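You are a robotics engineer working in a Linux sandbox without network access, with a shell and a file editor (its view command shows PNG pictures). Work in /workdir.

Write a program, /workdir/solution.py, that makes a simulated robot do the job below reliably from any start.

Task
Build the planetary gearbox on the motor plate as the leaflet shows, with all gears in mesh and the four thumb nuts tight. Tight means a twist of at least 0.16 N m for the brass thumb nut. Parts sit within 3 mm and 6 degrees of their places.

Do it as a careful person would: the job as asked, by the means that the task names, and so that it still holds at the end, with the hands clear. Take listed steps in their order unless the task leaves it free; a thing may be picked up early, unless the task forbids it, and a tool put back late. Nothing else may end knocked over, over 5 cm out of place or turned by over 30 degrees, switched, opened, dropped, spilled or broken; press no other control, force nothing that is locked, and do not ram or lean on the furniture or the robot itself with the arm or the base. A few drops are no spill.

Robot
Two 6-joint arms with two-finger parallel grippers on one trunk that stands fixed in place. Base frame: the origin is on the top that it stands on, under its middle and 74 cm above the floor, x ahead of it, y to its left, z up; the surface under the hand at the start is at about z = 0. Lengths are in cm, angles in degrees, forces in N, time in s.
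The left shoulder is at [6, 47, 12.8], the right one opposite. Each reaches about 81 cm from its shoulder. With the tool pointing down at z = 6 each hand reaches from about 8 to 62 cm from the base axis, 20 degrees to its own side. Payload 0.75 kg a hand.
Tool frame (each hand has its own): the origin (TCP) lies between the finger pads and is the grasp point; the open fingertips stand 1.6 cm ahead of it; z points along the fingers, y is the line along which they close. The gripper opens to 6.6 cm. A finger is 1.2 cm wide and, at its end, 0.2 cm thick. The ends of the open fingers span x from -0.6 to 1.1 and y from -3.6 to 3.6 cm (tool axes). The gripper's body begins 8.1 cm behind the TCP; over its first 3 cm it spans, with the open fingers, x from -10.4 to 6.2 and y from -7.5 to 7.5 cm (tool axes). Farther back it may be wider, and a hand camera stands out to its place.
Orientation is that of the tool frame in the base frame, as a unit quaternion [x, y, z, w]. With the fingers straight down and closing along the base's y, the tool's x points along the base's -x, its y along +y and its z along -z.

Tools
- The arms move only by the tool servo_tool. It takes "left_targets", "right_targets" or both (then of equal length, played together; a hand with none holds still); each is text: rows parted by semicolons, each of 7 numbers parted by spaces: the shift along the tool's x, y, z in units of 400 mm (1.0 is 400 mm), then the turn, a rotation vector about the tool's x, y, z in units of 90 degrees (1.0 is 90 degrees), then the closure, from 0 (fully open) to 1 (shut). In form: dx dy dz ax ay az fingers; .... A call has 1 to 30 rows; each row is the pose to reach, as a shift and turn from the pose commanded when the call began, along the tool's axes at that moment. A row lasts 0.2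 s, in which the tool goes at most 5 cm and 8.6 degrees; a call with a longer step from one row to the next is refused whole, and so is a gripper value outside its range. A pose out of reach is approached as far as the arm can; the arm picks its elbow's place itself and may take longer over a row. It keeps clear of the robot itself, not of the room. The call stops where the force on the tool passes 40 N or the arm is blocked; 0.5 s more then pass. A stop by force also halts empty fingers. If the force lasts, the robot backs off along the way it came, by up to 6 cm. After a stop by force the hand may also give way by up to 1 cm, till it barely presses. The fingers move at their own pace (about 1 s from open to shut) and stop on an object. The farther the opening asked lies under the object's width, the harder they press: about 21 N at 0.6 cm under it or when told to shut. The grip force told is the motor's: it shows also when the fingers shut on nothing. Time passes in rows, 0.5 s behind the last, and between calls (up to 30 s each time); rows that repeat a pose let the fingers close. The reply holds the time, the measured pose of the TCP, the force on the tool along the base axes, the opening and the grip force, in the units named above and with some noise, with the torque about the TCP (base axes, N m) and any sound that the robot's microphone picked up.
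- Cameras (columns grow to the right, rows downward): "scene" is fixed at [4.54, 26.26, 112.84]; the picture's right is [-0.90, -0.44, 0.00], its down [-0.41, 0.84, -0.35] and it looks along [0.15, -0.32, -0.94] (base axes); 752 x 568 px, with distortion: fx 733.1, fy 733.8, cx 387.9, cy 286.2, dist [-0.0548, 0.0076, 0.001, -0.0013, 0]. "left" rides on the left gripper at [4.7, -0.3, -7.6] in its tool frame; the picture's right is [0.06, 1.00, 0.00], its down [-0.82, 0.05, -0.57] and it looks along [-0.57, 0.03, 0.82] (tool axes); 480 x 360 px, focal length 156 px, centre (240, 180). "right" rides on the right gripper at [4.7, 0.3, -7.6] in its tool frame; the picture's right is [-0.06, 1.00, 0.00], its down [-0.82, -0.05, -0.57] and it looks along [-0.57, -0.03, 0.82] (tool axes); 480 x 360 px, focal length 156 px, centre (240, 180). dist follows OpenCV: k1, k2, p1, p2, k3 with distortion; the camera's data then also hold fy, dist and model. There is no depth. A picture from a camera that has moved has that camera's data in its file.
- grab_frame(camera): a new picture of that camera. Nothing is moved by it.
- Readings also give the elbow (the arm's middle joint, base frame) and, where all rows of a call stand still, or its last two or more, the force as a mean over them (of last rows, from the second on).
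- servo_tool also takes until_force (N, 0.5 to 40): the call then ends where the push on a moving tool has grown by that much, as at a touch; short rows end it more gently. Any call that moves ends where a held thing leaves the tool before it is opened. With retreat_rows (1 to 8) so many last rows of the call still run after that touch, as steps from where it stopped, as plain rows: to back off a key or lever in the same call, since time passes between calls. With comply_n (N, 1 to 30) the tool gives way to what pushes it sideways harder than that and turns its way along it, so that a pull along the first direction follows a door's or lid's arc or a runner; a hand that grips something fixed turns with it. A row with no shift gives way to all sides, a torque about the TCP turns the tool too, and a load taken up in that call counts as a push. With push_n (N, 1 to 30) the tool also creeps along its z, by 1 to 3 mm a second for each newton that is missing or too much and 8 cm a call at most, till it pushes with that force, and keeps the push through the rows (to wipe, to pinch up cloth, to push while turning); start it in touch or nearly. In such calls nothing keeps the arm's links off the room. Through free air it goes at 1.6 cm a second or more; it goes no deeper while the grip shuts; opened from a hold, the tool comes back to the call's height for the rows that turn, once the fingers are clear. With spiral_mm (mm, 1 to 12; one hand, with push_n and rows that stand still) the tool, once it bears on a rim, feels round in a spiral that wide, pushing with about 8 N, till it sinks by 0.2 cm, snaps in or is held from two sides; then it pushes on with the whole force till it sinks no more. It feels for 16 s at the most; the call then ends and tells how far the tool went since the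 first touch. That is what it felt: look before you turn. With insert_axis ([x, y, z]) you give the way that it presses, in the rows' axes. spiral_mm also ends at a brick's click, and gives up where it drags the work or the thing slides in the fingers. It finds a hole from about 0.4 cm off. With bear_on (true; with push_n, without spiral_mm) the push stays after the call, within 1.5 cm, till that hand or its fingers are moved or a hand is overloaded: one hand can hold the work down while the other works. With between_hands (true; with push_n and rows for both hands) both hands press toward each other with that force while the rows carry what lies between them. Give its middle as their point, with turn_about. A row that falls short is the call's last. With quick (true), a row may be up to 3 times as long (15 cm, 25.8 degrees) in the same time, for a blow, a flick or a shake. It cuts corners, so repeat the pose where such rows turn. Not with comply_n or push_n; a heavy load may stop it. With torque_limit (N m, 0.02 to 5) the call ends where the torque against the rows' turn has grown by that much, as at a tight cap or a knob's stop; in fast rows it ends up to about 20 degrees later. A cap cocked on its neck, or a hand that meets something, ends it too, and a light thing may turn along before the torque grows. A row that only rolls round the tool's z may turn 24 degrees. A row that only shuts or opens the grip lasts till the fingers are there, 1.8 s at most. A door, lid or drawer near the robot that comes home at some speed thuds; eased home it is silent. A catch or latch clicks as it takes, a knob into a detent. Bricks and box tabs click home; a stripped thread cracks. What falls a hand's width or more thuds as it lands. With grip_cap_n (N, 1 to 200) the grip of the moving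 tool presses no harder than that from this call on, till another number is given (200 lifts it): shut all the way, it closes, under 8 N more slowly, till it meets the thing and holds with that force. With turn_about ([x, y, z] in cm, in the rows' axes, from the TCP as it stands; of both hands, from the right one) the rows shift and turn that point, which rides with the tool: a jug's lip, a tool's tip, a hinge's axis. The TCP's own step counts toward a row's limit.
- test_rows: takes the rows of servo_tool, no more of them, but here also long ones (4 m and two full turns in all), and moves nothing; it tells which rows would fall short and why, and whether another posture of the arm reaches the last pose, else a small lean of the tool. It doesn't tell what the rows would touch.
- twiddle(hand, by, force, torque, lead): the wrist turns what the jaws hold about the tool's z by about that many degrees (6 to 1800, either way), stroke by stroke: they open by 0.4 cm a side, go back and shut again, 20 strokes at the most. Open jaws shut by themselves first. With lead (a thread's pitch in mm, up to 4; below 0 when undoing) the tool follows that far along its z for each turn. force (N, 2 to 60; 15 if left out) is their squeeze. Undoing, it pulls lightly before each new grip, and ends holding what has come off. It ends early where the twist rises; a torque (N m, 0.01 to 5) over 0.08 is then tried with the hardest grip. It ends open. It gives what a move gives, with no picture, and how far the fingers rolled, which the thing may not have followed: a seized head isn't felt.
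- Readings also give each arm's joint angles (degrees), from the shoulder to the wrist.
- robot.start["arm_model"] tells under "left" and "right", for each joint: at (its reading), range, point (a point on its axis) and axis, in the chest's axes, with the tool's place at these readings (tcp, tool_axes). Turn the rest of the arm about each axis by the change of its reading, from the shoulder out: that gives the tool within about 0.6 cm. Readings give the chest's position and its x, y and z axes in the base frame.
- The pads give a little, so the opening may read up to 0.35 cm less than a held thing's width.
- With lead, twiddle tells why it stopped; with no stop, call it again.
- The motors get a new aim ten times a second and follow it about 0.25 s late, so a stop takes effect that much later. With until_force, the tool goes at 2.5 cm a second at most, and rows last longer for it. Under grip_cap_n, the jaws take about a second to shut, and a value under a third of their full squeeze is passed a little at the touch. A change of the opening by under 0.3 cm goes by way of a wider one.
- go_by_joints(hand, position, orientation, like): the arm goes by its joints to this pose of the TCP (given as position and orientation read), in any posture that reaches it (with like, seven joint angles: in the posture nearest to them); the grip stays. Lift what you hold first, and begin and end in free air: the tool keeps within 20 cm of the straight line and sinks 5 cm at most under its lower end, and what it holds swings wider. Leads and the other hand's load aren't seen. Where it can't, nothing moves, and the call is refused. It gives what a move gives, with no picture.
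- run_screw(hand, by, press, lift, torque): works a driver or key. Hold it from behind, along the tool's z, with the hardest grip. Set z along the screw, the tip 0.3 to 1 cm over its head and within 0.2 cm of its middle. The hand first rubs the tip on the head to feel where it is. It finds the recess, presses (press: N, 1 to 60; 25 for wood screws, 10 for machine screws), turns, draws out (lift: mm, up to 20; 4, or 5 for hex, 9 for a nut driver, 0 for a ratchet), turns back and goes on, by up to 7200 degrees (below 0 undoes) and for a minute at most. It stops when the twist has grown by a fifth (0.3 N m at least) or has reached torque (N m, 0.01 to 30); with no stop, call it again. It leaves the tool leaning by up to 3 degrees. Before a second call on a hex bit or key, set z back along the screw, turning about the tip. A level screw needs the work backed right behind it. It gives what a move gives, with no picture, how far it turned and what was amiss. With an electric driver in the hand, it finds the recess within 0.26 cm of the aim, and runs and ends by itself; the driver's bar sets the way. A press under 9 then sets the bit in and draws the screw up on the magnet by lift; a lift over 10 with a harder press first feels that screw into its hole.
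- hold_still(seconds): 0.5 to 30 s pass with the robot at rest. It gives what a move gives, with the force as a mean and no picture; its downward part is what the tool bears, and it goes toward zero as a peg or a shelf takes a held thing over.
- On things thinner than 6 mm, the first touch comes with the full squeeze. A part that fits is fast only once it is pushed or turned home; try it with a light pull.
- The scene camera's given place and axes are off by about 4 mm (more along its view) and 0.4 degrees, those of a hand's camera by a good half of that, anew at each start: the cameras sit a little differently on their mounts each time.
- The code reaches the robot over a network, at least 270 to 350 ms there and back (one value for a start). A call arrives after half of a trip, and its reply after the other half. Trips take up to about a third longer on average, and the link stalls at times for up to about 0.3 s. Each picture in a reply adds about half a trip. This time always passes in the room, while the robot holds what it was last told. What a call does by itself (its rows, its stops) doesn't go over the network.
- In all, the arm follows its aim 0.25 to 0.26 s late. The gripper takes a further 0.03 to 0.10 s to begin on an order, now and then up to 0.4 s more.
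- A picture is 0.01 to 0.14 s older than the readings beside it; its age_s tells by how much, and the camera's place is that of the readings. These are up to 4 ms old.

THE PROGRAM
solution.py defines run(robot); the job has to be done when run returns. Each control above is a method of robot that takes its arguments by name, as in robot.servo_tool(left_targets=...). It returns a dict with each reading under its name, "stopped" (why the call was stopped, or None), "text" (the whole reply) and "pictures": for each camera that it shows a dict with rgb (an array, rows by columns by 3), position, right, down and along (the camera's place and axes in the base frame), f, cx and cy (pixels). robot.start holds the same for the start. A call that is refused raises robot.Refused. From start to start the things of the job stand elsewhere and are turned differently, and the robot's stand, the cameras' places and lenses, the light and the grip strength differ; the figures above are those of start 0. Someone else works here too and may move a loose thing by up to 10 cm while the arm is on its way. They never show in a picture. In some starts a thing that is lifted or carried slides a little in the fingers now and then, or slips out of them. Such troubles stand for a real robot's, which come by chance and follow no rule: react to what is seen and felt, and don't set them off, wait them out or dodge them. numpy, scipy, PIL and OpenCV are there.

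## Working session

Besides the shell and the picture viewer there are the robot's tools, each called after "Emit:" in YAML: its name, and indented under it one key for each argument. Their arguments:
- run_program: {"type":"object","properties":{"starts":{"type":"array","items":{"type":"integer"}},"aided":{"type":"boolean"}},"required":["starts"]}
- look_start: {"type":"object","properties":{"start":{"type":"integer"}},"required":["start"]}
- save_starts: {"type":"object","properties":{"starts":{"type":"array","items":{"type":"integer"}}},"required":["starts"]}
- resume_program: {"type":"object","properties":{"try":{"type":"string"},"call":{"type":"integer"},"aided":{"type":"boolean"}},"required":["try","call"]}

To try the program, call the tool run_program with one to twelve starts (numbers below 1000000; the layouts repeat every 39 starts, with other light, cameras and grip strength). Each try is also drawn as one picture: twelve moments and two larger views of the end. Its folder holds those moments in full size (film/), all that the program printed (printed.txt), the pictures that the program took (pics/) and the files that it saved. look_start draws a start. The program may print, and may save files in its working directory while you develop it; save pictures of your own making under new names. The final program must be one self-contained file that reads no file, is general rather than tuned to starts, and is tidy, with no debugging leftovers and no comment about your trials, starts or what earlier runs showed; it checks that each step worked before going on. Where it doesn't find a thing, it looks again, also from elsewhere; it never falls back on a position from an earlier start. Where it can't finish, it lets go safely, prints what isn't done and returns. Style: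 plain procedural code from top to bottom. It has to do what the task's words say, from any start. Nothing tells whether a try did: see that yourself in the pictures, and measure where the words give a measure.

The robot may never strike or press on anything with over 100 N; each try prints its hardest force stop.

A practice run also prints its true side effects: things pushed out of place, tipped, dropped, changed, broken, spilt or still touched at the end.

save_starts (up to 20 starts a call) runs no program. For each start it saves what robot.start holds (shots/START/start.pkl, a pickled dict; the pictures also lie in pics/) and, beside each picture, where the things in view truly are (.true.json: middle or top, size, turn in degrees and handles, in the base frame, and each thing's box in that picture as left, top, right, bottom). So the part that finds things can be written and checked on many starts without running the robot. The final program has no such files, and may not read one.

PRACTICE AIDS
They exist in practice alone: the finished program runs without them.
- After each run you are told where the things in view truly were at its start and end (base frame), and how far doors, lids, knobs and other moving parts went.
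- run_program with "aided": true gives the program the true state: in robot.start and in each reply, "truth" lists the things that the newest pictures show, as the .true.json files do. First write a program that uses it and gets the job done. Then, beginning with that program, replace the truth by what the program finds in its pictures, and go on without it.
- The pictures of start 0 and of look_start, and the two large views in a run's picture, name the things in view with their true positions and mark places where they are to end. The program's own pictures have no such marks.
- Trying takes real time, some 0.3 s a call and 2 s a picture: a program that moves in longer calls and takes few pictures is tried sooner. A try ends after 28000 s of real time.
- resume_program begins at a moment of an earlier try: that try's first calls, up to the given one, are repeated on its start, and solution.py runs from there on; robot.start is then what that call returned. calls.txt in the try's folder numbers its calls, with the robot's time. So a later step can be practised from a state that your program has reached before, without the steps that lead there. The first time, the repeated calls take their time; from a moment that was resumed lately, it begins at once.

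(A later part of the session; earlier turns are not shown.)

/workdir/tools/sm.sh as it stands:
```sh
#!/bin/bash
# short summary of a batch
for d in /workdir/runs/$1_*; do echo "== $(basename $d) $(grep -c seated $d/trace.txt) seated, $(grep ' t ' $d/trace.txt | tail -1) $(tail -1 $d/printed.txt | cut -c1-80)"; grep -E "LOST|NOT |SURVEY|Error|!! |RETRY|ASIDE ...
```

```bash
cd /workdir; tools/sm.sh 028 130 9; grep -h twists runs/028_*/trace.txt | cut -c16- | awk '{printf "%s ", $0} NR%2==0{print ""}' | head -12
```

```text
== 028_start40 19 seated,  539 t 1048.4 The gearbox is built and its four nuts are tight.
 201    CAUGHT 3.32
 286    held [ 0.11  1.07 -0.    0.08  0.01  0.63] 0.28 1.16 SLID
 305    held [-0.08 -6.73  0.01  0.12  0.    0.38] 0.29 1.2 SLID
 341    held [ 0.37 -7.9   0.02  0.38  0.    0.11] 0.34 1.16 SLID
== 028_start42 20 seated,  572 t 1136.0 The gearbox is built and its four nuts are tight.
  62    NOT THERE
 281    held [ 1.05 -0.1  -0.    0.51 -0.03 -0.48] 0.38 1.21 SLID
 320    held [ 0.26  1.75  0.    0.15 -0.02  0.63] 0.52 1.19 SLID
 327    RETRY spacer False None 1.8231878246281457
 330    held [ 0.67  1.12 -0.    0.61  0.03  0.14] 0.47 1.14 SLID
 338    held [ 0.34 -0.74  0.    0.31  0.04  0.59] 0.4 1.14 SLID
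 356    held [ 0.62  8.92 -0.05 -0.25 -0.01  0.61] 0.3 1.17 SLID
 358    held [-0.88  8.35  0.05 -0.59 -0.    0.43] 0.3 1.17 SLID
 547 !!  None {'left hand out of reach, approached as far as the arm can': "row 2 (row 2: the arm would meet the robot's body; sho
== 028_start44 19 seated,  538 t 1016.7 The gearbox is built and its four nuts are tight.
 201    CAUGHT 3.42
 219    held [ 0.25  1.16 -0.   -0.44  0.04  0.47] 0.61 2.82 SLID
 235 ASIDE
 291    held [-0.87 -0.31 -0.   -0.59  0.03 -0.46] 0.43 1.22 SLID
 308    held [-0.46 -6.84  0.06  0.32  0.02 -0.03] 0.45 1.23 SLID
== 028_start46 19 seated,  591 t 1145.6 The gearbox is built and its four nuts are tight.
  95    NOT THERE close
 115    NOT THERE
 238    CAUGHT 3.32
 311    held [ 0.33 -7.4   0.03  0.61  0.01 -0.59] 0.33 1.21 SLID
 328    held [ 0.21  8.38 -0.06  0.28  0.01  0.08] 0.38 1.17 SLID
 379    held [-0.77 -9.33  0.01  0.15  0.06  0.48] 0.33 1.21 SLID
== 028_start48 20 seated,  597 t 1180.2 The gearbox is built and its four nuts are tight.
 286    held [ 0.21 -7.8  -0.12  0.37  0.06 -0.03] 0.27 1.19 SLID
 321    held [ 0.37  0.93 -0.   -0.07 -0.01  0.62] 0.51 1.19 SLID
 328    RETRY spacer False None 1.8914336838715156
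 331    held [ 0.63 -0.34  0.    0.24 -0.04  0.52] 0.48 1.18 SLID
 333    held [ 0.26 -1.11  0.    0.36 -0.02 -0.54] 0.5 1.18 SLID
 336    held [-0.18 -9.3  -0.01 -0.04  0.01  0.52] 0.47 1.15 SLID
 338    held [ 0.58  0.04 -0.    0.2  -0.06  0.53] 0.44 1.15 SLID
 519 ASIDE
== 028_start51 19 seated,  565 t 1060.4 The gearbox is built and its four nuts are tight.
 251    held [ 0.12 -7.14 -0.02  0.31 -0.08 -0.  ] 0.29 1.18 SLID
 268    held [ 0.14 -7.59  0.03  0.12 -0.01  0.52] 0.48 1.15 SLID
 285    held [ 1.19  1.69  0.    0.16 -0.06  0.55] 0.28 1.15 SLID
 302    held [-0.56 -0.65  0.    0.48 -0.03  0.05] 0.32 1.15 SLID
== 028_start52 19 seated,  540 t 1019.3 The gearbox is built and its four nuts are tight.
 278    held [ 0.23 -9.39 -0.07  0.08 -0.    0.55] 0.41 1.16 SLID
 322    held [-1.15 -8.86 -0.03  0.02  0.02  0.45] 0.36 1.22 SLID
== 028_start53 14 seated,  459 t 815.1 Not fitted: 1 spacer, 1 brace, 4 nut
 258    held [ 0.06 -8.76 -0.01  0.1   0.02  0.6 ] 0.44 1.18 SLID
 278    held [-0.76 -9.18  0.07  0.45 -0.04 -0.06] 0.4 1.22 SLID
 317    held [ 0.27 -8.54  0.04 -0.36 -0.08 -0.49] 0.27 1.18 SLID
 319    held [ 0.04  0.83 -0.    0.45 -0.01  0.51] 0.25 1.16 SLID
 322    RETRY spacer False None 3.908086923699833
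 324 LOST spacer [36.    2.08 12.79] 0.72
 329    NOT THERE
 336 SURVEY
 370    NOT THERE
== 028_start55 22 seated,  620 t 1167.3 The gearbox is built and its four nuts are tight.
 202    NOT THERE
 296    held [ 0.01 -9.12 -0.16  0.11  0.    0.55] 0.35 1.22 SLID
 330    held [ 0.63  0.79 -0.    0.14  0.01  0.6 ] 0.58 1.18 SLID
 337    RETRY spacer False None 1.9121484859304898
 340    held [ 0.88  0.33 -0.    0.04 -0.06  0.57] 0.46 1.22 SLID
 342    held [-0.11 -0.7   0.    0.19 -0.02 -0.59] 0.64 1.22 SLID
 345    held [ 1.19  0.15  0.    0.27 -0.03  0.71] 0.57 1.18 SLID
 352    RETRY spacer False None 1.860472698568414
 355    held [ 0.85 -1.09 -0.    0.2  -0.02  0.5 ] 0.52 1.18 SLID
== 028_start56 19 seated,  663 t 1294.2 Not fitted: 1 nut
 283    held [ 1.31  7.03 -0.13 -0.25  0.03  0.22] 0.42 0.75 SLID
 303    held [ 0.32 -8.89  0.06  0.13 -0.03  0.61] 0.39 1.22 SLID
 338    held [ 0.3  -0.96  0.    0.75  0.02 -0.41] 0.43 1.16 SLID
 356    held [ 0.95  0.64  0.    0.25 -0.02  0.6 ] 0.55 1.16 SLID
 363    RETRY spacer False None 1.8374580049934912
 366    held [-1.15 -0.91  0.    0.16  0.03  0.47] 0.48 1.16 SLID
 368    held [-0.8   0.4  -0.    0.17 -0.02 -0.47] 0.61 1.16 SLID
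 371    held [-0.56 -0.91  0.    0.23 -0.01  0.49] 0.39 1.16 SLID
 562    NOT THERE
== 028_start57 18 seated,  640 t 1309.2 Not fitted: 1 nut
 180    held [ 0.04  2.02  0.   -0.27 -0.01  0.44] 0.5 2.79 SLID
 314    held [ 0.76 -0.09 -0.    0.11 -0.05  0.62] 0.29 1.2 SLID
 329    held [ 0.04 -1.86  0.    0.02 -0.01 -0.59] 0.5 1.18 SLID
 345 !!  stopped in row 8 (left hand): the held thing left the tool;  {}
 345 LOST brace [39.3  39.79 10.05] 0.0
 537 !!  None {'left hand out of reach, approached as far as the arm can': "row 3 (row 3: the arm would meet the robot's body; sho
 539 !!  None {'left hand out of reach, approached as far as the arm can': "row 10 (row 10: the arm would meet the robot's body; s
 541 !!  None {'left hand out of reach, approached as far as the arm can': "row 5 (row 5: the arm would meet the robot's body; sho
 542 !!  None {'left hand out of reach, approached as far as the arm can': "row 11 (row 11: the arm would meet the robot's body; s
== 028_start58 20 seated,  610 t 1159.1 The gearbox is built and its four nuts are tight.
 272    RETRY planet True 0.4660981792423735 0.31561637553818755
 293 ASIDE
 331    held [ 0.75 -0.37  0.   -0.32 -0.01  0.11] 0.62 0.73 SLID
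 356    held [ 0.09 -7.3   0.08  0.1   0.06  0.5 ] 0.49 1.19 SLID
 376    held [-1.34 -8.68 -0.08  0.42  0.05  0.13] 0.38 1.23 SLID
 401 !!  None {'right hand out of reach, approached as far as the arm can': "row 5 (row 5: the arm would meet the robot's body; sh
 403 !!  None {'right hand out of reach, approached as far as the arm can': "row 1 (row 1: the arm would meet the robot's body; sh
 405 !!  None {'right hand out of reach, approached as far as the arm can': "row 1 (row 1: the arm would meet the robot's body; sh
 419    held [ 0.47  1.36 -0.    0.03  0.04  0.61] 0.39 1.15 SLID
[0.09 0.11 0.17 0.26 0.28] [0.08 0.12 0.14 0.16 0.24 0.26 0.27] 
[0.09 0.11 0.15 0.17 0.25 0.28] [0.15 0.18 0.21 0.22 0.28 0.29] 
[0.04 0.11 0.12 0.15 0.21 0.25 0.32 0.37] [0.01 0.21 0.26 0.3 ] 
[0.04 0.08 0.14 0.24 0.3  0.35] [0.23 0.25 0.26 0.27] 
[0.07 0.09 0.16 0.17 0.17 0.26 0.32] [0.19 0.27 0.3 ] 
[0.11 0.17 0.26 0.27] [0.05 0.13 0.27 0.28] 
[0.04 0.11 0.13 0.18 0.19 0.19 0.22 0.29 0.3 ] [0.05 0.11 0.11 0.15 0.16 0.18 0.25 0.25 0.32] 
[0.06 0.09 0.21 0.27 0.27] [0.13 0.14 0.15 0.21 0.26 0.29] 
[0.04 0.15 0.17 0.2  0.24 0.24 0.32 0.34] [0.07 0.09 0.15 0.2  0.24 0.25 0.28 0.32] 
[0.12 0.13 0.17 0.2  0.24 0.31 0.33] [0.23 0.28 0.28] 
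[0.1  0.12 0.14 0.16 0.19 0.21 0.27 0.28] [0.08 0.18 0.27 0.32] 
[0.   0.09 0.14 0.18 0.18 0.19 0.24 0.29 0.3 ] [0.   0.12 0.15 0.16 0.17 0.2  0.21 0.26 0.26] 
```

```bash
cd /workdir; ls; wc -l src/*.py; cat mk.sh; cat src/a_base.py
```

```text
__pycache__
cal2.pkl
exp
kin.pkl
kin2.pkl
loc20.pkl
mk.sh
pics
plates.pkl
runs
shots
sight.pkl
solution.py
src
start0
tools
view
  189 src/a_base.py
  177 src/b_move.py
  177 src/c_sight.py
   98 src/d_parts.py
   44 src/devlib.py
  176 src/e_survey.py
  182 src/f_plan.py
  101 src/g_start.py
  366 src/h_job.py
   45 src/z_dev.py
 1555 total
#!/bin/bash
cd /workdir; cat src/[a-y]_*.py "$@" src/z_dev.py > solution.py; python -m py_compile solution.py
"""Builds the planetary gearbox on the motor plate. Lengths are in cm, angles in radians."""
import cv2
import numpy as np
from scipy.spatial.transform import Rotation

HANDS = ('left', 'right')
DEG = np.pi / 180
UP = np.array([0.0, 0.0, 1.0])

# The arm and its gripper.
UPPER_ARM, FOREARM, WRIST_TO_TCP, ELBOW_BEND = 30.59, 30.0, 19.973, 11.31 * DEG
FULL_OPENING = 6.6
TIP = 1.58
FINGER_EDGES = np.array([[[0.788, 0.117, 1.819], [1.899, 2.462, -3.686]],
                         [[-2.987, 0.795, -6.238], [-0.311, 0.054, 1.041]]])
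FINGER_CORNERS = np.array([[0.86, 0.0, 1.6], [-0.15, 0.0, 1.6], [0.86, 0.22, 1.6], [2.0, 2.5, -3.8],
                           [1.9, 0.6, -3.8], [-2.8, 0.7, -5.6], [-2.4, 0.9, -7.0], [-2.4, 2.5, -7.0]])
FINGER_BOSS = np.array([[2.05 + 0.95 * np.cos(a), y, -5.0 + 0.95 * np.sin(a)]
                        for a in np.arange(8) * np.pi / 4 for y in (0.7, 2.6)]
                       + [[x, y, z] for x, z in ((2.0, -6.8), (-2.4, -7.0), (-2.6, -5.6)) for y in (0.8, 2.6)])

# The motor plate on its board; the pins' top is measured from the plate.
PLATE_HALF, PLATE_THICK, PLATE_TOP, BOARD_HALF = 7.46, 0.47, 5.75, (7.8, 9.6)
ORBIT, PIN_TOP, TOOTH_TOP = 3.75, 5.66, 1.2

# The parts, in the leaflet's order. profile: radii and heights; filled: the share of its outline that has its colour;
# grip: the fingertips' height, the place along the pads, the width; entry and seat: heights of its foot over the plate.
PARTS = {
    'sun': dict(count=1, height=3.3, profile=[(1.7, 0), (1.7, 1.2), (0.94, 3.3)], filled=(0.3, 2),
                grip=(1.8, 0.3, 1.9), entry=2.25, seat=0.17, teeth=12, pitch_radius=1.5),
    'bearing': dict(count=4, height=1.1, profile=[(1.1, 0), (1.1, 1.1)], filled=(0.2, 2),
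                    grip=(0.2, 0.3, 2.2), entry=PIN_TOP, seat=0.22),
    'planet': dict(count=4, height=2.3, profile=[(2.45, 0), (2.45, 1.2), (1.48, 2.3)], filled=(0.3, 2),
                   grip=(1.42, 0.3, 3.0), entry=1.35, seat=0.22, teeth=18, pitch_radius=2.25),
    'ring': dict(count=1, height=2.4, profile=[(7.15, 0), (7.15, 2.4)], filled=(0.1, 0.7),
                 grip=(1.62, 0.3, 0.85), entry=1.35, seat=0.0, teeth=48, pitch_radius=6.0),
    'spacer': dict(count=4, height=2.6, profile=[(0.65, 0), (0.65, 2.6)], filled=(0.3, 2),
                   grip=(1.5, 0.3, 1.3), entry=PIN_TOP, seat=1.32),
    'brace': dict(count=1, height=1.0, profile=[(4.3, 0), (4.3, 1.0)], filled=(0.2, 0.8),
                  grip=(0.2, 0.35, 3.45), entry=PIN_TOP, seat=3.9),
    'nut': dict(count=4, height=1.7, profile=[(0.8, 0), (1.2, 0.72), (1.2, 1.7)], filled=(0.2, 2),
                grip=(0.7, 0.1, 2.35), entry=PIN_TOP, seat=4.92)}
RING_WALL = 6.72

ARM = {hand: {} for hand in HANDS}
JOB = {}


# ---------------------------------------------------------------- geometry

def rot_y(angle):
    c, s = np.cos(angle), np.sin(angle)
    return np.array([[c, 0, s], [0, 1, 0], [-s, 0, c]])


def rot_z(angle):
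    c, s = np.cos(angle), np.sin(angle)
    return np.array([[c, -s, 0], [s, c, 0], [0, 0, 1]])


def pose(rotation, position):
    out = np.eye(4)
    out[:3, :3], out[:3, 3] = rotation, position
    return out


def invert(frame):
    return pose(frame[:3, :3].T, -frame[:3, :3].T @ frame[:3, 3])


def apply(frame, points):
    return np.asarray(points, float) @ frame[:3, :3].T + frame[:3, 3]


def twist(six):
    """The pose given by a rotation vector and a shift."""
    return pose(cv2.Rodrigues(np.array(six[:3], float))[0], six[3:])


def untwist(frame):
    m = frame[:3, :3]
    axis = np.array([m[2, 1] - m[1, 2], m[0, 2] - m[2, 0], m[1, 0] - m[0, 1]]) / 2
    sine = np.sqrt(axis @ axis) + 1e-12
    return np.concatenate([axis * np.arctan2(sine, (m.trace() - 1) / 2) / sine, frame[:3, 3]])


def wrap(angle, period=2 * np.pi):
    return (angle + period / 2) % period - period / 2


def polar(radius, angle, z=0.0):
    return np.stack(np.broadcast_arrays(radius * np.cos(angle), radius * np.sin(angle), z), -1)


def facing(yaw, lean=0.0):
    """Fingers down, the camera looking toward yaw, the fingertips swung ahead by lean."""
    return rot_z(yaw) @ rot_y(np.pi - lean)


def solve(residuals, x, rounds):
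    """Gauss-Newton steps; gives the solution and its information matrix."""
    for _ in range(rounds):
        r = residuals(x)
        slopes = np.stack([(residuals(x + step) - r) / 1e-5 for step in np.eye(len(x)) * 1e-5], 1)
        information = slopes.T @ slopes
        x = x - np.linalg.solve(information, slopes.T @ r)
    return x, information


# ---------------------------------------------------------------- the arm's model

def forward(hand, q):
    base = rot_z(q[0])
    forearm = base @ rot_y(q[1] + q[2])
    tool = forearm @ rot_z(q[3]) @ rot_y(q[4]) @ rot_z(q[5])
    elbow = ARM[hand]['shoulder'] + UPPER_ARM * base @ rot_y(q[1] + ELBOW_BEND)[:, 2]
    return pose(tool, elbow + FOREARM * forearm[:, 2] + WRIST_TO_TCP * tool[:, 2])


def inverse(hand, tool):
    """Joint angles with the elbow up; a pose out of reach gives the stretched arm."""
    wrist = tool[:3, 3] - WRIST_TO_TCP * tool[:3, 2] - ARM[hand]['shoulder']
    span = np.clip(np.linalg.norm(wrist), 1, UPPER_ARM + FOREARM - 1e-6)
    heading, slope = np.arctan2(wrist[1], wrist[0]), np.arctan2(np.hypot(*wrist[:2]), wrist[2])
    upper = slope - np.arccos((UPPER_ARM ** 2 + span ** 2 - FOREARM ** 2) / (2 * UPPER_ARM * span)) - ELBOW_BEND
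    fore = slope + np.arccos((FOREARM ** 2 + span ** 2 - UPPER_ARM ** 2) / (2 * FOREARM * span))
    m = (rot_z(heading) @ rot_y(fore)).T @ tool[:3, :3]
    return np.array([heading, upper, fore - upper, np.arctan2(m[1, 2], m[0, 2]),
                     np.arccos(np.clip(m[2, 2], -1, 1)), np.arctan2(m[2, 1], -m[2, 0])])


# An arm's errors: six joint offsets, four sags under weight, the stand's tilt and shift, the camera's seat.
ERROR_SPREAD = np.r_[[2.5 * DEG] * 6, [0.2 * DEG] * 4, [0.3 * DEG] * 2, [0.15] * 2, [0.15 * DEG] * 3, [0.06] * 3]


def joint_errors(q, errors):
    upper, fore = np.sin(q[1] + ELBOW_BEND), np.sin(q[1] + q[2])
    roll = -fore * np.sin(q[3]) * np.sin(q[4])
    pitch = fore * np.cos(q[3]) * np.cos(q[4]) + np.cos(q[1] + q[2]) * np.sin(q[4])
    return errors[:6] + np.r_[0, errors[6:10] * [upper + 0.6 * fore, fore, roll, pitch], 0]


def stand(hand, errors):
    tilt, shoulder = twist(np.r_[errors[10:12], 0, errors[12:14], 0]), ARM[hand]['shoulder']
    tilt[:3, 3] += shoulder - tilt[:3, :3] @ shoulder
    return tilt


def true_tool(hand, q, errors=None):
    """Where the tool really is when its joints read q."""
    errors = ARM[hand]['errors'] if errors is None else errors
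    return stand(hand, errors) @ forward(hand, q + joint_errors(q, errors))


def joints_for(hand, tool):
    """The joint readings at which the tool really has this pose."""
    errors = ARM[hand]['errors']
    q = inverse(hand, invert(stand(hand, errors)) @ tool)
    return q - joint_errors(q - errors[:6], errors)


def camera_mount(hand, errors=None):
    errors = ARM[hand]['errors'] if errors is None else errors
    return ARM[hand]['mount'] @ twist(errors[14:])


def read_pose(reply, hand):
    return pose(Rotation.from_quat(reply[hand + '_orientation']).as_matrix(), reply[hand + '_position'])


def given_camera(picture):
    axes = np.stack([picture['right'], picture['down'], picture['along']], 1)
    return pose(Rotation.from_matrix(axes).as_matrix(), picture['position'])


def set_up(robot):
    JOB.update(robot=robot, sightings=[], plate=None, wood={}, parts=[], built=[], placers=[], room=None, busy=None, surveys=0)
    for hand, arm in ARM.items():
        side = -1 if hand == 'left' else 1
        arm['shoulder'] = np.add(robot.start['arm_model'][hand]['point'][1], robot.start['chest position'])
        arm['errors'] = np.zeros(len(ERROR_SPREAD))
        arm['drawn mount'] = pose(rot_z(side * 3.45 * DEG), 0) @ pose(rot_y(-35 * DEG) @ rot_z(90 * DEG), [4.708, 0, -7.6])
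        arm['mount'] = arm['drawn mount']
        arm['command'] = read_pose(robot.start, hand)
        arm['q'] = inverse(hand, arm['command'])
        arm['closure'], arm['held'], arm['sure'] = 0.0, None, False
        arm['width'] = robot.start[hand + '_grip_width']
        arm['camera shift'] = (given_camera(robot.start['pictures'][hand]) - arm['command'] @ arm['mount'])[:3, 3] * [1, 1, 0]
```

```bash
cd /workdir; cat src/b_move.py
```

```text
# ---------------------------------------------------------------- moving the arms

LONGEST_SPAN = 60.0


def tool_now(hand):
    return true_tool(hand, ARM[hand]['q'])


def shifted(frame, shift):
    return pose(frame[:3, :3], frame[:3, 3] + shift)


def take_readings(reply):
    for hand, arm in ARM.items():
        tool = read_pose(reply, hand)
        arm['q'], arm['width'] = inverse(hand, tool), reply[hand + '_grip_width']
        arm['twist'] = -tool[:3, 2] @ reply[hand + '_wrist_torque']


def send(hand, steps, **options):
    """One call of the servo with rows of turn and shift; gives why the robot stopped short, or None."""
    arm = ARM[hand]
    rows = ';'.join(' '.join('%.6f' % value for value in (*step[3:] / 40, *step[:3] / (90 * DEG), arm['closure']))
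                    for step in steps)
    reply = JOB['robot'].servo_tool(**{hand + '_targets': rows}, **options)
    take_readings(reply)
    stop = reply['stopped'] or next((key for key in reply if 'out of reach' in key), None)
    if stop:
        guess_command(hand)
    else:
        arm['command'] = arm['command'] @ twist(steps[-1])
    return stop


def play(hand, joint_rows):
    """Sends rows of commanded joint angles as tool poses; False if the robot stopped short."""
    commands = [ARM[hand]['command']]
    for q in joint_rows:
        start = commands[-1]
        step = untwist(invert(start) @ forward(hand, q))
        count = int(max(np.linalg.norm(step[:3]) / (8.3 * DEG), np.linalg.norm(step[3:]) / 4.8)) + 1
        commands += [start @ twist(step * (k + 1) / count) for k in range(count)]
    return not any(send(hand, [untwist(invert(ARM[hand]['command']) @ command) for command in commands[first:first + 20]])
                   for first in range(1, len(commands), 20))


def roll(hand, angle, pace, **options):
    """Turns the last joint alone to this angle; gives why it stopped short, or None."""
    by = angle - inverse(hand, ARM[hand]['command'])[5]
    return send(hand, np.linspace(0, [0, 0, by, 0, 0, 0], int(abs(by) / pace) + 2)[1:], **options)


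def friction_lag(q, way):
    """How far weight and friction hold each joint from its command; way is 1 or -1 as it turns, 0 at rest."""
    load = np.sin(q[1] + ELBOW_BEND) + 0.95 * np.sin(q[1] + q[2])
    return (np.array([0, 0.79 * load, 0.3, 0, 0.05, 0]) - way * np.array([0.15, 0.54 * load, 0.45, 0.15, 0.25, 0.2])) * DEG


def guess_command(hand):
    """After a stop, the pose that the arm was last told is known only from where it rests."""
    arm = ARM[hand]
    arm['command'], arm['sure'] = forward(hand, arm['q'] - friction_lag(arm['q'], 0)), False


def know_command(hand):
    """Commands the pose that the arm has, so that later rows start from a known pose."""
    arm = ARM[hand]
    if not arm['sure']:
        guess_command(hand)
        try:
            take_readings(JOB['robot'].go_by_joints(hand=hand, position=list(arm['command'][:3, 3]),
                                                    orientation=list(Rotation.from_matrix(arm['command'][:3, :3]).as_quat())))
        except JOB['robot'].Refused:
            return
        arm['sure'] = True


def follow(hand, path):
    """Takes the joints through these readings, leading each one by what its friction holds back."""
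    last, rows = ARM[hand]['q'], []
    for q in path:
        rows.append(q - friction_lag(q, np.clip((q - last) / (0.05 * DEG), -1, 1)))
        last = q
    return play(hand, rows + rows[-1:])


def glide(hand, goal, step=1.0):
    """Moves the tool in a straight line to a pose nearby."""
    start = tool_now(hand)
    way = untwist(invert(start) @ goal)
    count = int(max(np.linalg.norm(way[3:]) / step, np.linalg.norm(way[:3]) / (6 * DEG))) + 1
    return follow(hand, [joints_for(hand, start @ twist(way * (k + 1) / count)) for k in range(count)])


def fine_joints(hand, point):
    """Joint turns per cm of shift of a point of the tool, by the waist, the shoulder and the wrist's pitch alone."""
    q = ARM[hand]['q']
    slopes = np.stack([apply(true_tool(hand, q + np.eye(6)[k] * 1e-4), point) - apply(true_tool(hand, q), point)
                       for k in (0, 1, 4)], 1) / 1e-4
    return np.eye(6)[:, [0, 1, 4]] @ np.linalg.inv(slopes)


def work_in(hand, point, goal, stir, wiggle=0.0, rows=12):
    """Lowers a point of the tool to a place below it by the shoulder alone, stirring and twisting more and more on the way."""
    q, slopes = ARM[hand]['q'], fine_joints(hand, point)
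    miss, commands = goal - apply(tool_now(hand), point), []
    for k in range(1, rows + 1):
        share = min(k / 8.4, 1)
        aim = q + slopes @ (miss * [1, 1, share] + polar(stir * share * (k < rows), k * 2 * np.pi / 5))
        aim[5] += wiggle * k / rows * (k < rows) * np.sin(k * 2 * np.pi / 7)
        commands.append(aim - friction_lag(aim, np.array([0, 1, 0, 0, 0, 0])))
    return play(hand, commands)


def rest_at(hand, q):
    """Lets the arm come to rest at these joint readings, with its last joint as it is."""
    q = np.r_[q[:5], ARM[hand]['q'][5]]
    play(hand, [q - friction_lag(q, 0)] * 3)


def want_opening(hand, opening):
    ARM[hand]['closure'] = float(np.clip(1 - opening / FULL_OPENING, 0, 1))


def set_opening(hand, opening):
    want_opening(hand, opening)
    return play(hand, [inverse(hand, ARM[hand]['command'])] * 3)


def holds(hand):
    held = ARM[hand]['held']
    return held is not None and -0.45 < ARM[hand]['width'] - PARTS[held['kind']]['grip'][2] < 0.35


def stance(hand, tool):
    """A pose as heading and distance from the shoulder, height, yaw from that heading, and lean."""
    x, y = tool[:2, 3] - ARM[hand]['shoulder'][:2]
    heading, yaw = np.arctan2(y, x), np.arctan2(-tool[0, 1], tool[1, 1])
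    return np.array([heading, np.hypot(x, y), tool[2, 3], wrap(yaw - heading), np.arctan2(-tool[2, 0], -tool[2, 2])])


def stance_pose(hand, values):
    heading, distance, z, yaw, lean = values
    return pose(facing(heading + yaw, lean), ARM[hand]['shoulder'] * [1, 1, 0] + polar(distance, heading, z))


def span(hand, tool):
    """How far the wrist has to be from the shoulder."""
    return np.linalg.norm(tool[:3, 3] - WRIST_TO_TCP * tool[:3, 2] - ARM[hand]['shoulder'])


def within_reach(hand, tool):
    """This pose, drawn toward the shoulder as far as the arm needs it."""
    wrist = tool[:3, 3] - WRIST_TO_TCP * tool[:3, 2] - ARM[hand]['shoulder']
    share = np.sqrt(max((LONGEST_SPAN + 0.1) ** 2 - wrist[2] ** 2, 1)) / np.hypot(*wrist[:2])
    return shifted(tool, wrist * [1, 1, 0] * min(share - 1, 0))


def route(hand, start, goal, height, farthest):
    """Up to a height, round the shoulder no farther out than given, and down."""
    ends = [stance(hand, start), stance(hand, goal)]
    raised = [np.r_[end[:2], max(end[2], height), end[3:]] for end in ends]
    drawn_in = [np.r_[end[0], min(end[1], farthest), end[2:]] for end in raised]
    corners, path = [ends[0], raised[0], *drawn_in, raised[1], ends[1]], []
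    for a, b in zip(corners, corners[1:]):
        change = abs(b - a)
        count = int(np.ceil(max(np.hypot(change[0] * max(a[1], b[1]), np.hypot(change[1], change[2])) / 3.5,
                                np.hypot((b - a)[[0, 3]].sum(), change[4]) / (7.5 * DEG))))
        path += [stance_pose(hand, values) for values in np.linspace(a, b, count + 1)[1:]]
    return [within_reach(hand, tool) for tool in path[:-1] + [goal]]


def look(hand):
    return make_view(hand, JOB['robot'].grab_frame(camera=hand)['pictures'][hand])
```

```bash
cd /workdir; cat src/h_job.py
```

```text
# ---------------------------------------------------------------- taking parts up and putting them down

def carry_to(hand, frame, far=False):
    """Brings the held part to a pose; False if it is no longer held, or if a long way is blocked."""
    goal = within_reach(hand, frame @ invert(ARM[hand]['held']['grip']))
    if far:
        return travel(hand, goal) and holds(hand)
    glide(hand, goal)
    return holds(hand)


def rise(hand, height):
    """Raises the fingertips to this height."""
    tool = tool_now(hand)
    glide(hand, within_reach(hand, shifted(tool, UP * max(height + TIP - tool[2, 3], 0))), 1.5)


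def let_go(hand, height):
    """Opens the fingers a little, easing the tips off the part if they catch on it, and raises them."""
    arm = ARM[hand]
    opening = PARTS[arm['held']['kind']]['grip'][2] + 0.8
    set_opening(hand, opening)
    for _ in range(3):
        if arm['width'] < opening - 0.25:
            say('   CAUGHT', arm['width'])
            set_opening(hand, 0)
            glide(hand, shifted(tool_now(hand), UP * 0.2))
            set_opening(hand, opening)
    arm['held'] = None
    rise(hand, height)


def take_hold(hand, kind, style, grip):
    """Shuts the fingers on a part that has this pose in the tool's frame; False if they don't hold it."""
    set_opening(hand, 0)
    grip[1, 3] = invert(grasp(kind, style))[1, 3]
    ARM[hand]['held'] = {'kind': kind, 'style': style, 'grip': grip}
    return holds(hand)


def study_held(hand):
    """Looks how the part sits in the fingers, and turns a gear's frame so that its x points at a tooth."""
    view, held = look(hand), ARM[hand]['held']
    fit_held(hand, view, [0.2, 0.1, 0.15])
    if held['kind'] in ('planet', 'ring'):
        held['grip'] = held['grip'] @ pose(rot_z(tooth_turn(view, view['tool'] @ held['grip'], held['kind'])), 0)


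def locate(hand, kind, place, reach, spread):
    """A new picture, and where it shows a part that stands near this place, or None."""
    view = look(hand)
    fit = fit_part(view, kind, best_match(view, kind, place, reach), place, [1, 1, spread])
    say('   locate', fit['x'][:3], round(fit['x'][3] / DEG, 1), round(fit['share'], 2), int(fit['seen'].sum()), len(fit['seen']), 'by', fit['x'][:3] - place[:3])
    return view, fit['x'] if fit['share'] > 0.52 and fit['seen'].mean() > 0.3 else None


def pick(part, hand, style, turn):
    """Takes a part from the table; False if it isn't there or isn't held."""
    kind, listed = part['kind'], part['place']
    hold, place = grasp(kind, style), np.r_[listed, turn]
    part['tried'].append((hand, style))
    want_opening(hand, PARTS[kind]['grip'][2] + OPEN_BY)
    if not travel(hand, within_reach(hand, shifted(standing(place) @ hold, UP * HOVER))):
        return False
    view, place = locate(hand, kind, place, 1.5, 0.25 if hand in JOB['placers'] else 0.6)
    if place is None:
        say('   NOT THERE')
        part.update(evidence=0, weight=0, arms=0, doubts=part['doubts'] + 1)
        note_parts(view)
        look_round(kind, listed)
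        return False
    note_parts(view)
    part['place'] = place[:3] * [1, 1, 0]
    if np.linalg.norm(part['place'] - listed) > 1.2:
        return False
    for _ in range(3):
        glide(hand, standing(place) @ hold)
        place = locate(hand, kind, place, 0.5, 0.2)[1]
        if place is None:
            say('   NOT THERE close')
            rise(hand, HOVER + 1)
            return False
        grip = invert(tool_now(hand)) @ standing(place)
        if (abs((grip @ hold)[:3, 3]) < [0.2, 0.3, 0.22]).all():
            break
    if take_hold(hand, kind, style, grip):
        glide(hand, shifted(tool_now(hand), UP * 2.5))
    if not holds(hand):
        say('   NOT HELD', ARM[hand]['width'])
        let_go(hand, HOVER + 1)
        return False
    JOB['parts'] = [other for other in JOB['parts'] if other is not part]
    study_held(hand)
    return True


def put_down(hand, spot, turn, relays):
    """Stands the held part on the table and lists it there."""
    held = ARM[hand]['held']
    if carry_to(hand, standing(np.r_[spot + UP * HOVER, turn]), True) and carry_to(hand, standing(np.r_[spot + UP * 0.6, turn])):
        carry_to(hand, standing(np.r_[spot - UP * 0.3, turn]))
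        place = (tool_now(hand) @ held['grip'])[:3, 3]
        let_go(hand, HOVER + 1)
        JOB['parts'].append(dict(loose_part(held['kind'], place, 20, 1e-3, np.exp(4j * turn)), relays=relays))


def set_aside(hand):
    """Puts the held part on the nearest bare place that this grip can reach."""
    held = ARM[hand]['held']
    for spot in free_spots(held['kind'], [hand], tool_now(hand)[:3, 3]):
        option = grasp_options(held['kind'], spot, 0, 2.5, [hand]).get((hand, held['style']))
        if option and holds(hand):
            put_down(hand, spot, option[1], 0)
        if not holds(hand):
            return


# ---------------------------------------------------------------- fitting parts on the plate

CLEAR_OF_PINS = PLATE_TOP + PIN_TOP + 1
THREAD_PITCH, STROKE_END = 0.125, 160 * DEG
SNUG, TIGHT = 0.13, 0.16  # N m


def see_plate(hand):
    """Takes a picture, and notes the plate's pose as this arm now finds it and the held part's pose in the fingers."""
    view, held = look(hand), ARM[hand]['held']
    bare = dict(view, image=view['image'].copy())
    bare['image'][cv2.dilate(np.uint8(masks_of(view)['ring'] > 0), np.ones((5, 5))) > 0] = np.nan
    if held and held['kind'] != 'ring':
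        rim = np.concatenate([circle(radius + 0.2, z, 16)[:, :3] for radius, z in PARTS[held['kind']]['profile']])
        cover(bare, camera_mount(hand), apply(held['grip'], rim))
    fit = fit_plate(bare, invert(plate_frame()) @ view['camera'], (7, 4, 2, 2), np.r_[[0.5 * DEG] * 3, [0.25] * 3])
    say('   plate', fit['x'] * [57, 57, 57, 1, 1, 1], fit['sides'], round(fit['share'], 2), int(fit['seen'].sum()))
    ARM[hand]['plate'] = view['camera'] @ invert(fit['camera'])
    if held:
        fit_held(hand, view, [0.15, 0.07, 0.15])
    return dict(view, camera=fit['camera'])


def meshing_turn(kind, index, turn, phase):
    """The turn near this one at which a gear's teeth fall between those already there, plus a share of a tooth."""
    toward = (index + 0.5) * np.pi / 2
    if kind == 'planet':
        wanted = toward + np.pi - (np.pi - (toward - JOB['sun turn']) * 12) / 18
    elif kind == 'ring':
        wanted = toward + (toward - JOB['sun turn']) * 12 / 48
    else:
        return turn
    pitch = 2 * np.pi / PARTS[kind]['teeth']
    return turn + wrap(wanted - turn, pitch) + phase * pitch


def over_seat(hand, move, height):
    """The pose of a part that stands over its seat, this high above the plate."""
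    kind, index = move['part']['kind'], move['index']
    turn = meshing_turn(kind, index, move['end turn'] - JOB['plate'][2], move.get('phase', 0))
    return ARM[hand]['plate'] @ standing(np.r_[seat_of(kind, index)[:2], height, turn])


def held_place(hand, move):
    """The held part's foot: how far it is off its seat's axis, and how high above the plate."""
    x, y, z = (invert(over_seat(hand, move, 0)) @ tool_now(hand) @ ARM[hand]['held']['grip'])[:3, 3]
    return np.hypot(x, y), z


def stir_down(hand, move, height, stir):
    held = ARM[hand]['held']
    wiggle = {'planet': 2.5, 'ring': 1, 'brace': 1}.get(held['kind'], 0) * DEG
    work_in(hand, held['grip'][:3, 3], over_seat(hand, move, height)[:3, 3], stir, wiggle)
    say('   worked', np.array(held_place(hand, move)), force(hand))


def enter(hand, move):
    """Works the held part onto its pin, or its teeth between the others; False if it won't go or is lost."""
    kind = move['part']['kind']
    entry = PARTS[kind]['entry']
    for attempt, move['phase'] in enumerate((0, 0, 0.25, -0.25, 0.5, 0)):
        if not carry_to(hand, over_seat(hand, move, entry + 0.6)):
            return False
        see_plate(hand)
        say('   above', np.array(held_place(hand, move)), tru(kind, over_seat(hand, move, 0)))
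        stir_down(hand, move, entry - 0.45, 0.25 + 0.04 * attempt)
        off, height = held_place(hand, move)
        if off < 0.22 if kind == 'nut' else height < entry - 0.3:
            return holds(hand)
    return False


def press_home(hand, move):
    """Lowers a part that has gone in to its seat, stirring where it sticks; True if the arm feels it there."""
    seat = PARTS[move['part']['kind']]['seat']
    carry_to(hand, over_seat(hand, move, seat - 0.2))
    for stir in (0.15, 0.25, 0):
        if not holds(hand):
            break
        see_plate(hand)
        say('   down', np.array(held_place(hand, move)), force(hand), tru(move['part']['kind'], over_seat(hand, move, 0)))
        if held_place(hand, move)[1] < seat + 0.3:
            return True
        if stir:
            stir_down(hand, move, seat - 0.3, stir)
    return False


def tighten(hand):
    """Twists the held nut on in small steps until it resists well; gives the twist that was read twice."""
    twists = [0, 0]
    for _ in range(9):
        if twists[-2] < TIGHT + 0.09 and not roll(hand, ARM[hand]['q'][5] + 6 * DEG, 3 * DEG):
            twists = sorted(twists + [ARM[hand]['twist']])
    say('   twists', np.array(twists[2:]))
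    return twists[-2]


def screw_down(hand, move):
    """Runs the nut down stroke by stroke. True when it has come the whole way and, gripped anew, is found tight."""
    arm, nut = ARM[hand], PARTS['nut']
    trim, snug = np.zeros(6), False
    for _ in range(20):
        start = arm['q'][5]
        if snug and tighten(hand) > TIGHT + 0.05:
            return move['turns'] > 4.5
        snug = not snug and 'torque' in (roll(hand, STROKE_END, 12 * DEG, torque_limit=SNUG) or '')
        move['turns'] = move.get('turns', 0) + (arm['q'][5] - start) / (2 * np.pi)
        say('   stroke', round(move['turns'], 2), snug, np.array(held_place(hand, move)), arm['width'], 'tz %.2f' % arm['twist'])
        height = max(PIN_TOP - move['turns'] * THREAD_PITCH, nut['seat'])
        aim = joints_for(hand, over_seat(hand, move, height + nut['grip'][0] + TIP) @ pose(facing(0), 0))
        want_opening(hand, nut['grip'][2] + 0.85)
        rest_at(hand, aim + trim)
        roll(hand, 0 if snug else -STROKE_END, 23 * DEG)
        trim += 0.3 * (aim - arm['q'])
        want_opening(hand, 0)
        rest_at(hand, aim + trim)
        if not holds(hand):
            break
    return False


def seat_gap(hand, move):
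    """Looks at a part that has been let go; gives how far it stands over its seat, or None if the picture doesn't tell."""
    kind, view = move['part']['kind'], see_plate(hand)
    if kind in ('sun', 'planet'):
        JOB['sun turn'] = tooth_turn(view, pose(np.eye(3), seat_of('sun', 0)), 'sun')
    place = np.r_[seat_of(kind, move['index']), 45 * DEG]
    fit = fit_part(view, kind, place, place, [0.05, 0.05, 0.5], (5, 3, 2, 1.5))
    say('   seated', fit['x'][:3] - place[:3], round(fit['share'], 2), tru(kind, over_seat(hand, move, 0)))
    return fit['x'][2] - place[2] if fit['share'] > 0.55 and kind != 'spacer' else None


def fit_on(hand, move):
    """Fits the held part and checks it; takes it again where it doesn't sit. False if it is lost or still in the hand."""
    arm, kind, style = ARM[hand], move['part']['kind'], move['key'][1]
    arm['plate'] = plate_frame()
    if not carry_to(hand, over_seat(hand, move, PIN_TOP + 2), True):
        return False
    see_plate(hand)
    if PARTS[kind]['entry'] < PIN_TOP:
        carry_to(hand, over_seat(hand, move, PIN_TOP + 0.6))
    for attempt in range(3):
        entered = holds(hand) and enter(hand, move)
        if holds(hand) and not entered:
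            return False
        felt = entered and (screw_down if kind == 'nut' else press_home)(hand, move)
        height = held_place(hand, move)[1] if holds(hand) else PARTS[kind]['seat'] + 0.4 * (kind == 'nut')
        let_go(hand, CLEAR_OF_PINS)
        gap = seat_gap(hand, move)
        if gap is None and felt and (kind in ('planet', 'spacer', 'nut') or attempt == 2):
            return True
        if gap is not None and gap < 0.45 and (felt or kind != 'nut'):
            return True
        say('   RETRY', kind, felt, gap, height)
        know_command(hand)
        hold = grasp(kind, style)
        glide(hand, over_seat(hand, move, height if gap is None else PARTS[kind]['seat'] + gap) @ hold)
        if not take_hold(hand, kind, style, invert(hold)):
            return False
        study_held(hand)
    return False


# ---------------------------------------------------------------- the job

def count_built(kind):
    return sum(done == kind for done, index in JOB['built'])


def missing(kind):
    """How many parts of a kind are neither on the plate nor listed without doubt."""
    return PARTS[kind]['count'] - count_built(kind) - sum(part['evidence'] > 0.25 and not part['doubts'] for part in candidates(kind))


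def look_round(kind, near):
    """Looks for a part from over the place where it was."""
    hand = min(HANDS, key=lambda one: np.hypot(*(near - ARM[one]['shoulder'])[:2]) - 12 * (one == JOB['busy']))
    heading, distance = stance(hand, pose(facing(0), near))[:2]
    for yaw in (0, 100, -100):
        if missing(kind) > 0:
            take_turn(hand)
            want_opening(hand, FULL_OPENING)
            travel(hand, within_reach(hand, stance_pose(hand, [heading, max(distance, 19), 25, yaw * DEG, 5 * DEG])))
            note_parts(look(hand))
            say('   look round', yaw, missing(kind))


def look_everywhere():
    JOB['surveys'] += 1
    for view in survey((0, 50, -50)[JOB['surveys'] % 3]):
        note_parts(dict(view, camera=shifted(view['camera'], JOB['scene shift'] * (view['name'] == 'scene'))))


def make_move(move):
    """Takes a part onto the plate or to another spot, and looks for it if it is lost on the way."""
    part, (hand, style) = move['part'], move['key']
    say('MOVE', part['kind'], part['place'][:2], hand, style, move.get('index', move.get('spot')), round(move['cost'], 1), tru(part['kind'], pose(np.eye(3), part['place'])))
    take_turn(hand)
    if not pick(part, hand, style, move['turn']):
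        return
    if 'spot' in move:
        put_down(hand, move['spot'], move['end turn'], part['relays'] + 1)
    elif fit_on(hand, move):
        JOB['built'].append((part['kind'], move['index']))
    if holds(hand):
        say('ASIDE')
        set_aside(hand)
    if ARM[hand]['held'] and not holds(hand):
        say('LOST', part['kind'], tool_now(hand)[:3, 3], ARM[hand]['width'])
        let_go(hand, CLEAR_OF_PINS)
        look_round(part['kind'], tool_now(hand)[:3, 3])
        say('   ', [(t['centre'], t['tilt']) for t in JOB['robot'].truth if t['name'] == NAMES[part['kind']]])


def fit_all(kind):
    """Gets all parts of a kind onto the plate; False if that can't be done."""
    JOB['surveys'] = 0
    for _ in range(5 * PARTS[kind]['count'] + 6):
        if count_built(kind) == PARTS[kind]['count'] or any(holds(hand) for hand in HANDS):
            break
        move = choose_move(kind)
        if move and move['part']['doubts'] <= JOB['surveys']:
            make_move(move)
        elif JOB['surveys'] < 3:
            say('SURVEY')
            look_everywhere()
    return count_built(kind) == PARTS[kind]['count']


def run(robot):
    set_up(robot)
    try:
        if not get_ready():
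            print('The motor plate was not found.')
        else:
            for kind in PARTS:
                if not fit_all(kind):
                    break
    except robot.Refused as refusal:
        print('The robot refused a call:', refusal)
    for hand in HANDS:
        if holds(hand):
            set_aside(hand)
    take_turn(None)
    left = ['%d %s' % (part['count'] - count_built(kind), kind) for kind, part in PARTS.items() if count_built(kind) < part['count']]
    print('Not fitted: ' + ', '.join(left) if left else 'The gearbox is built and its four nuts are tight.')
```

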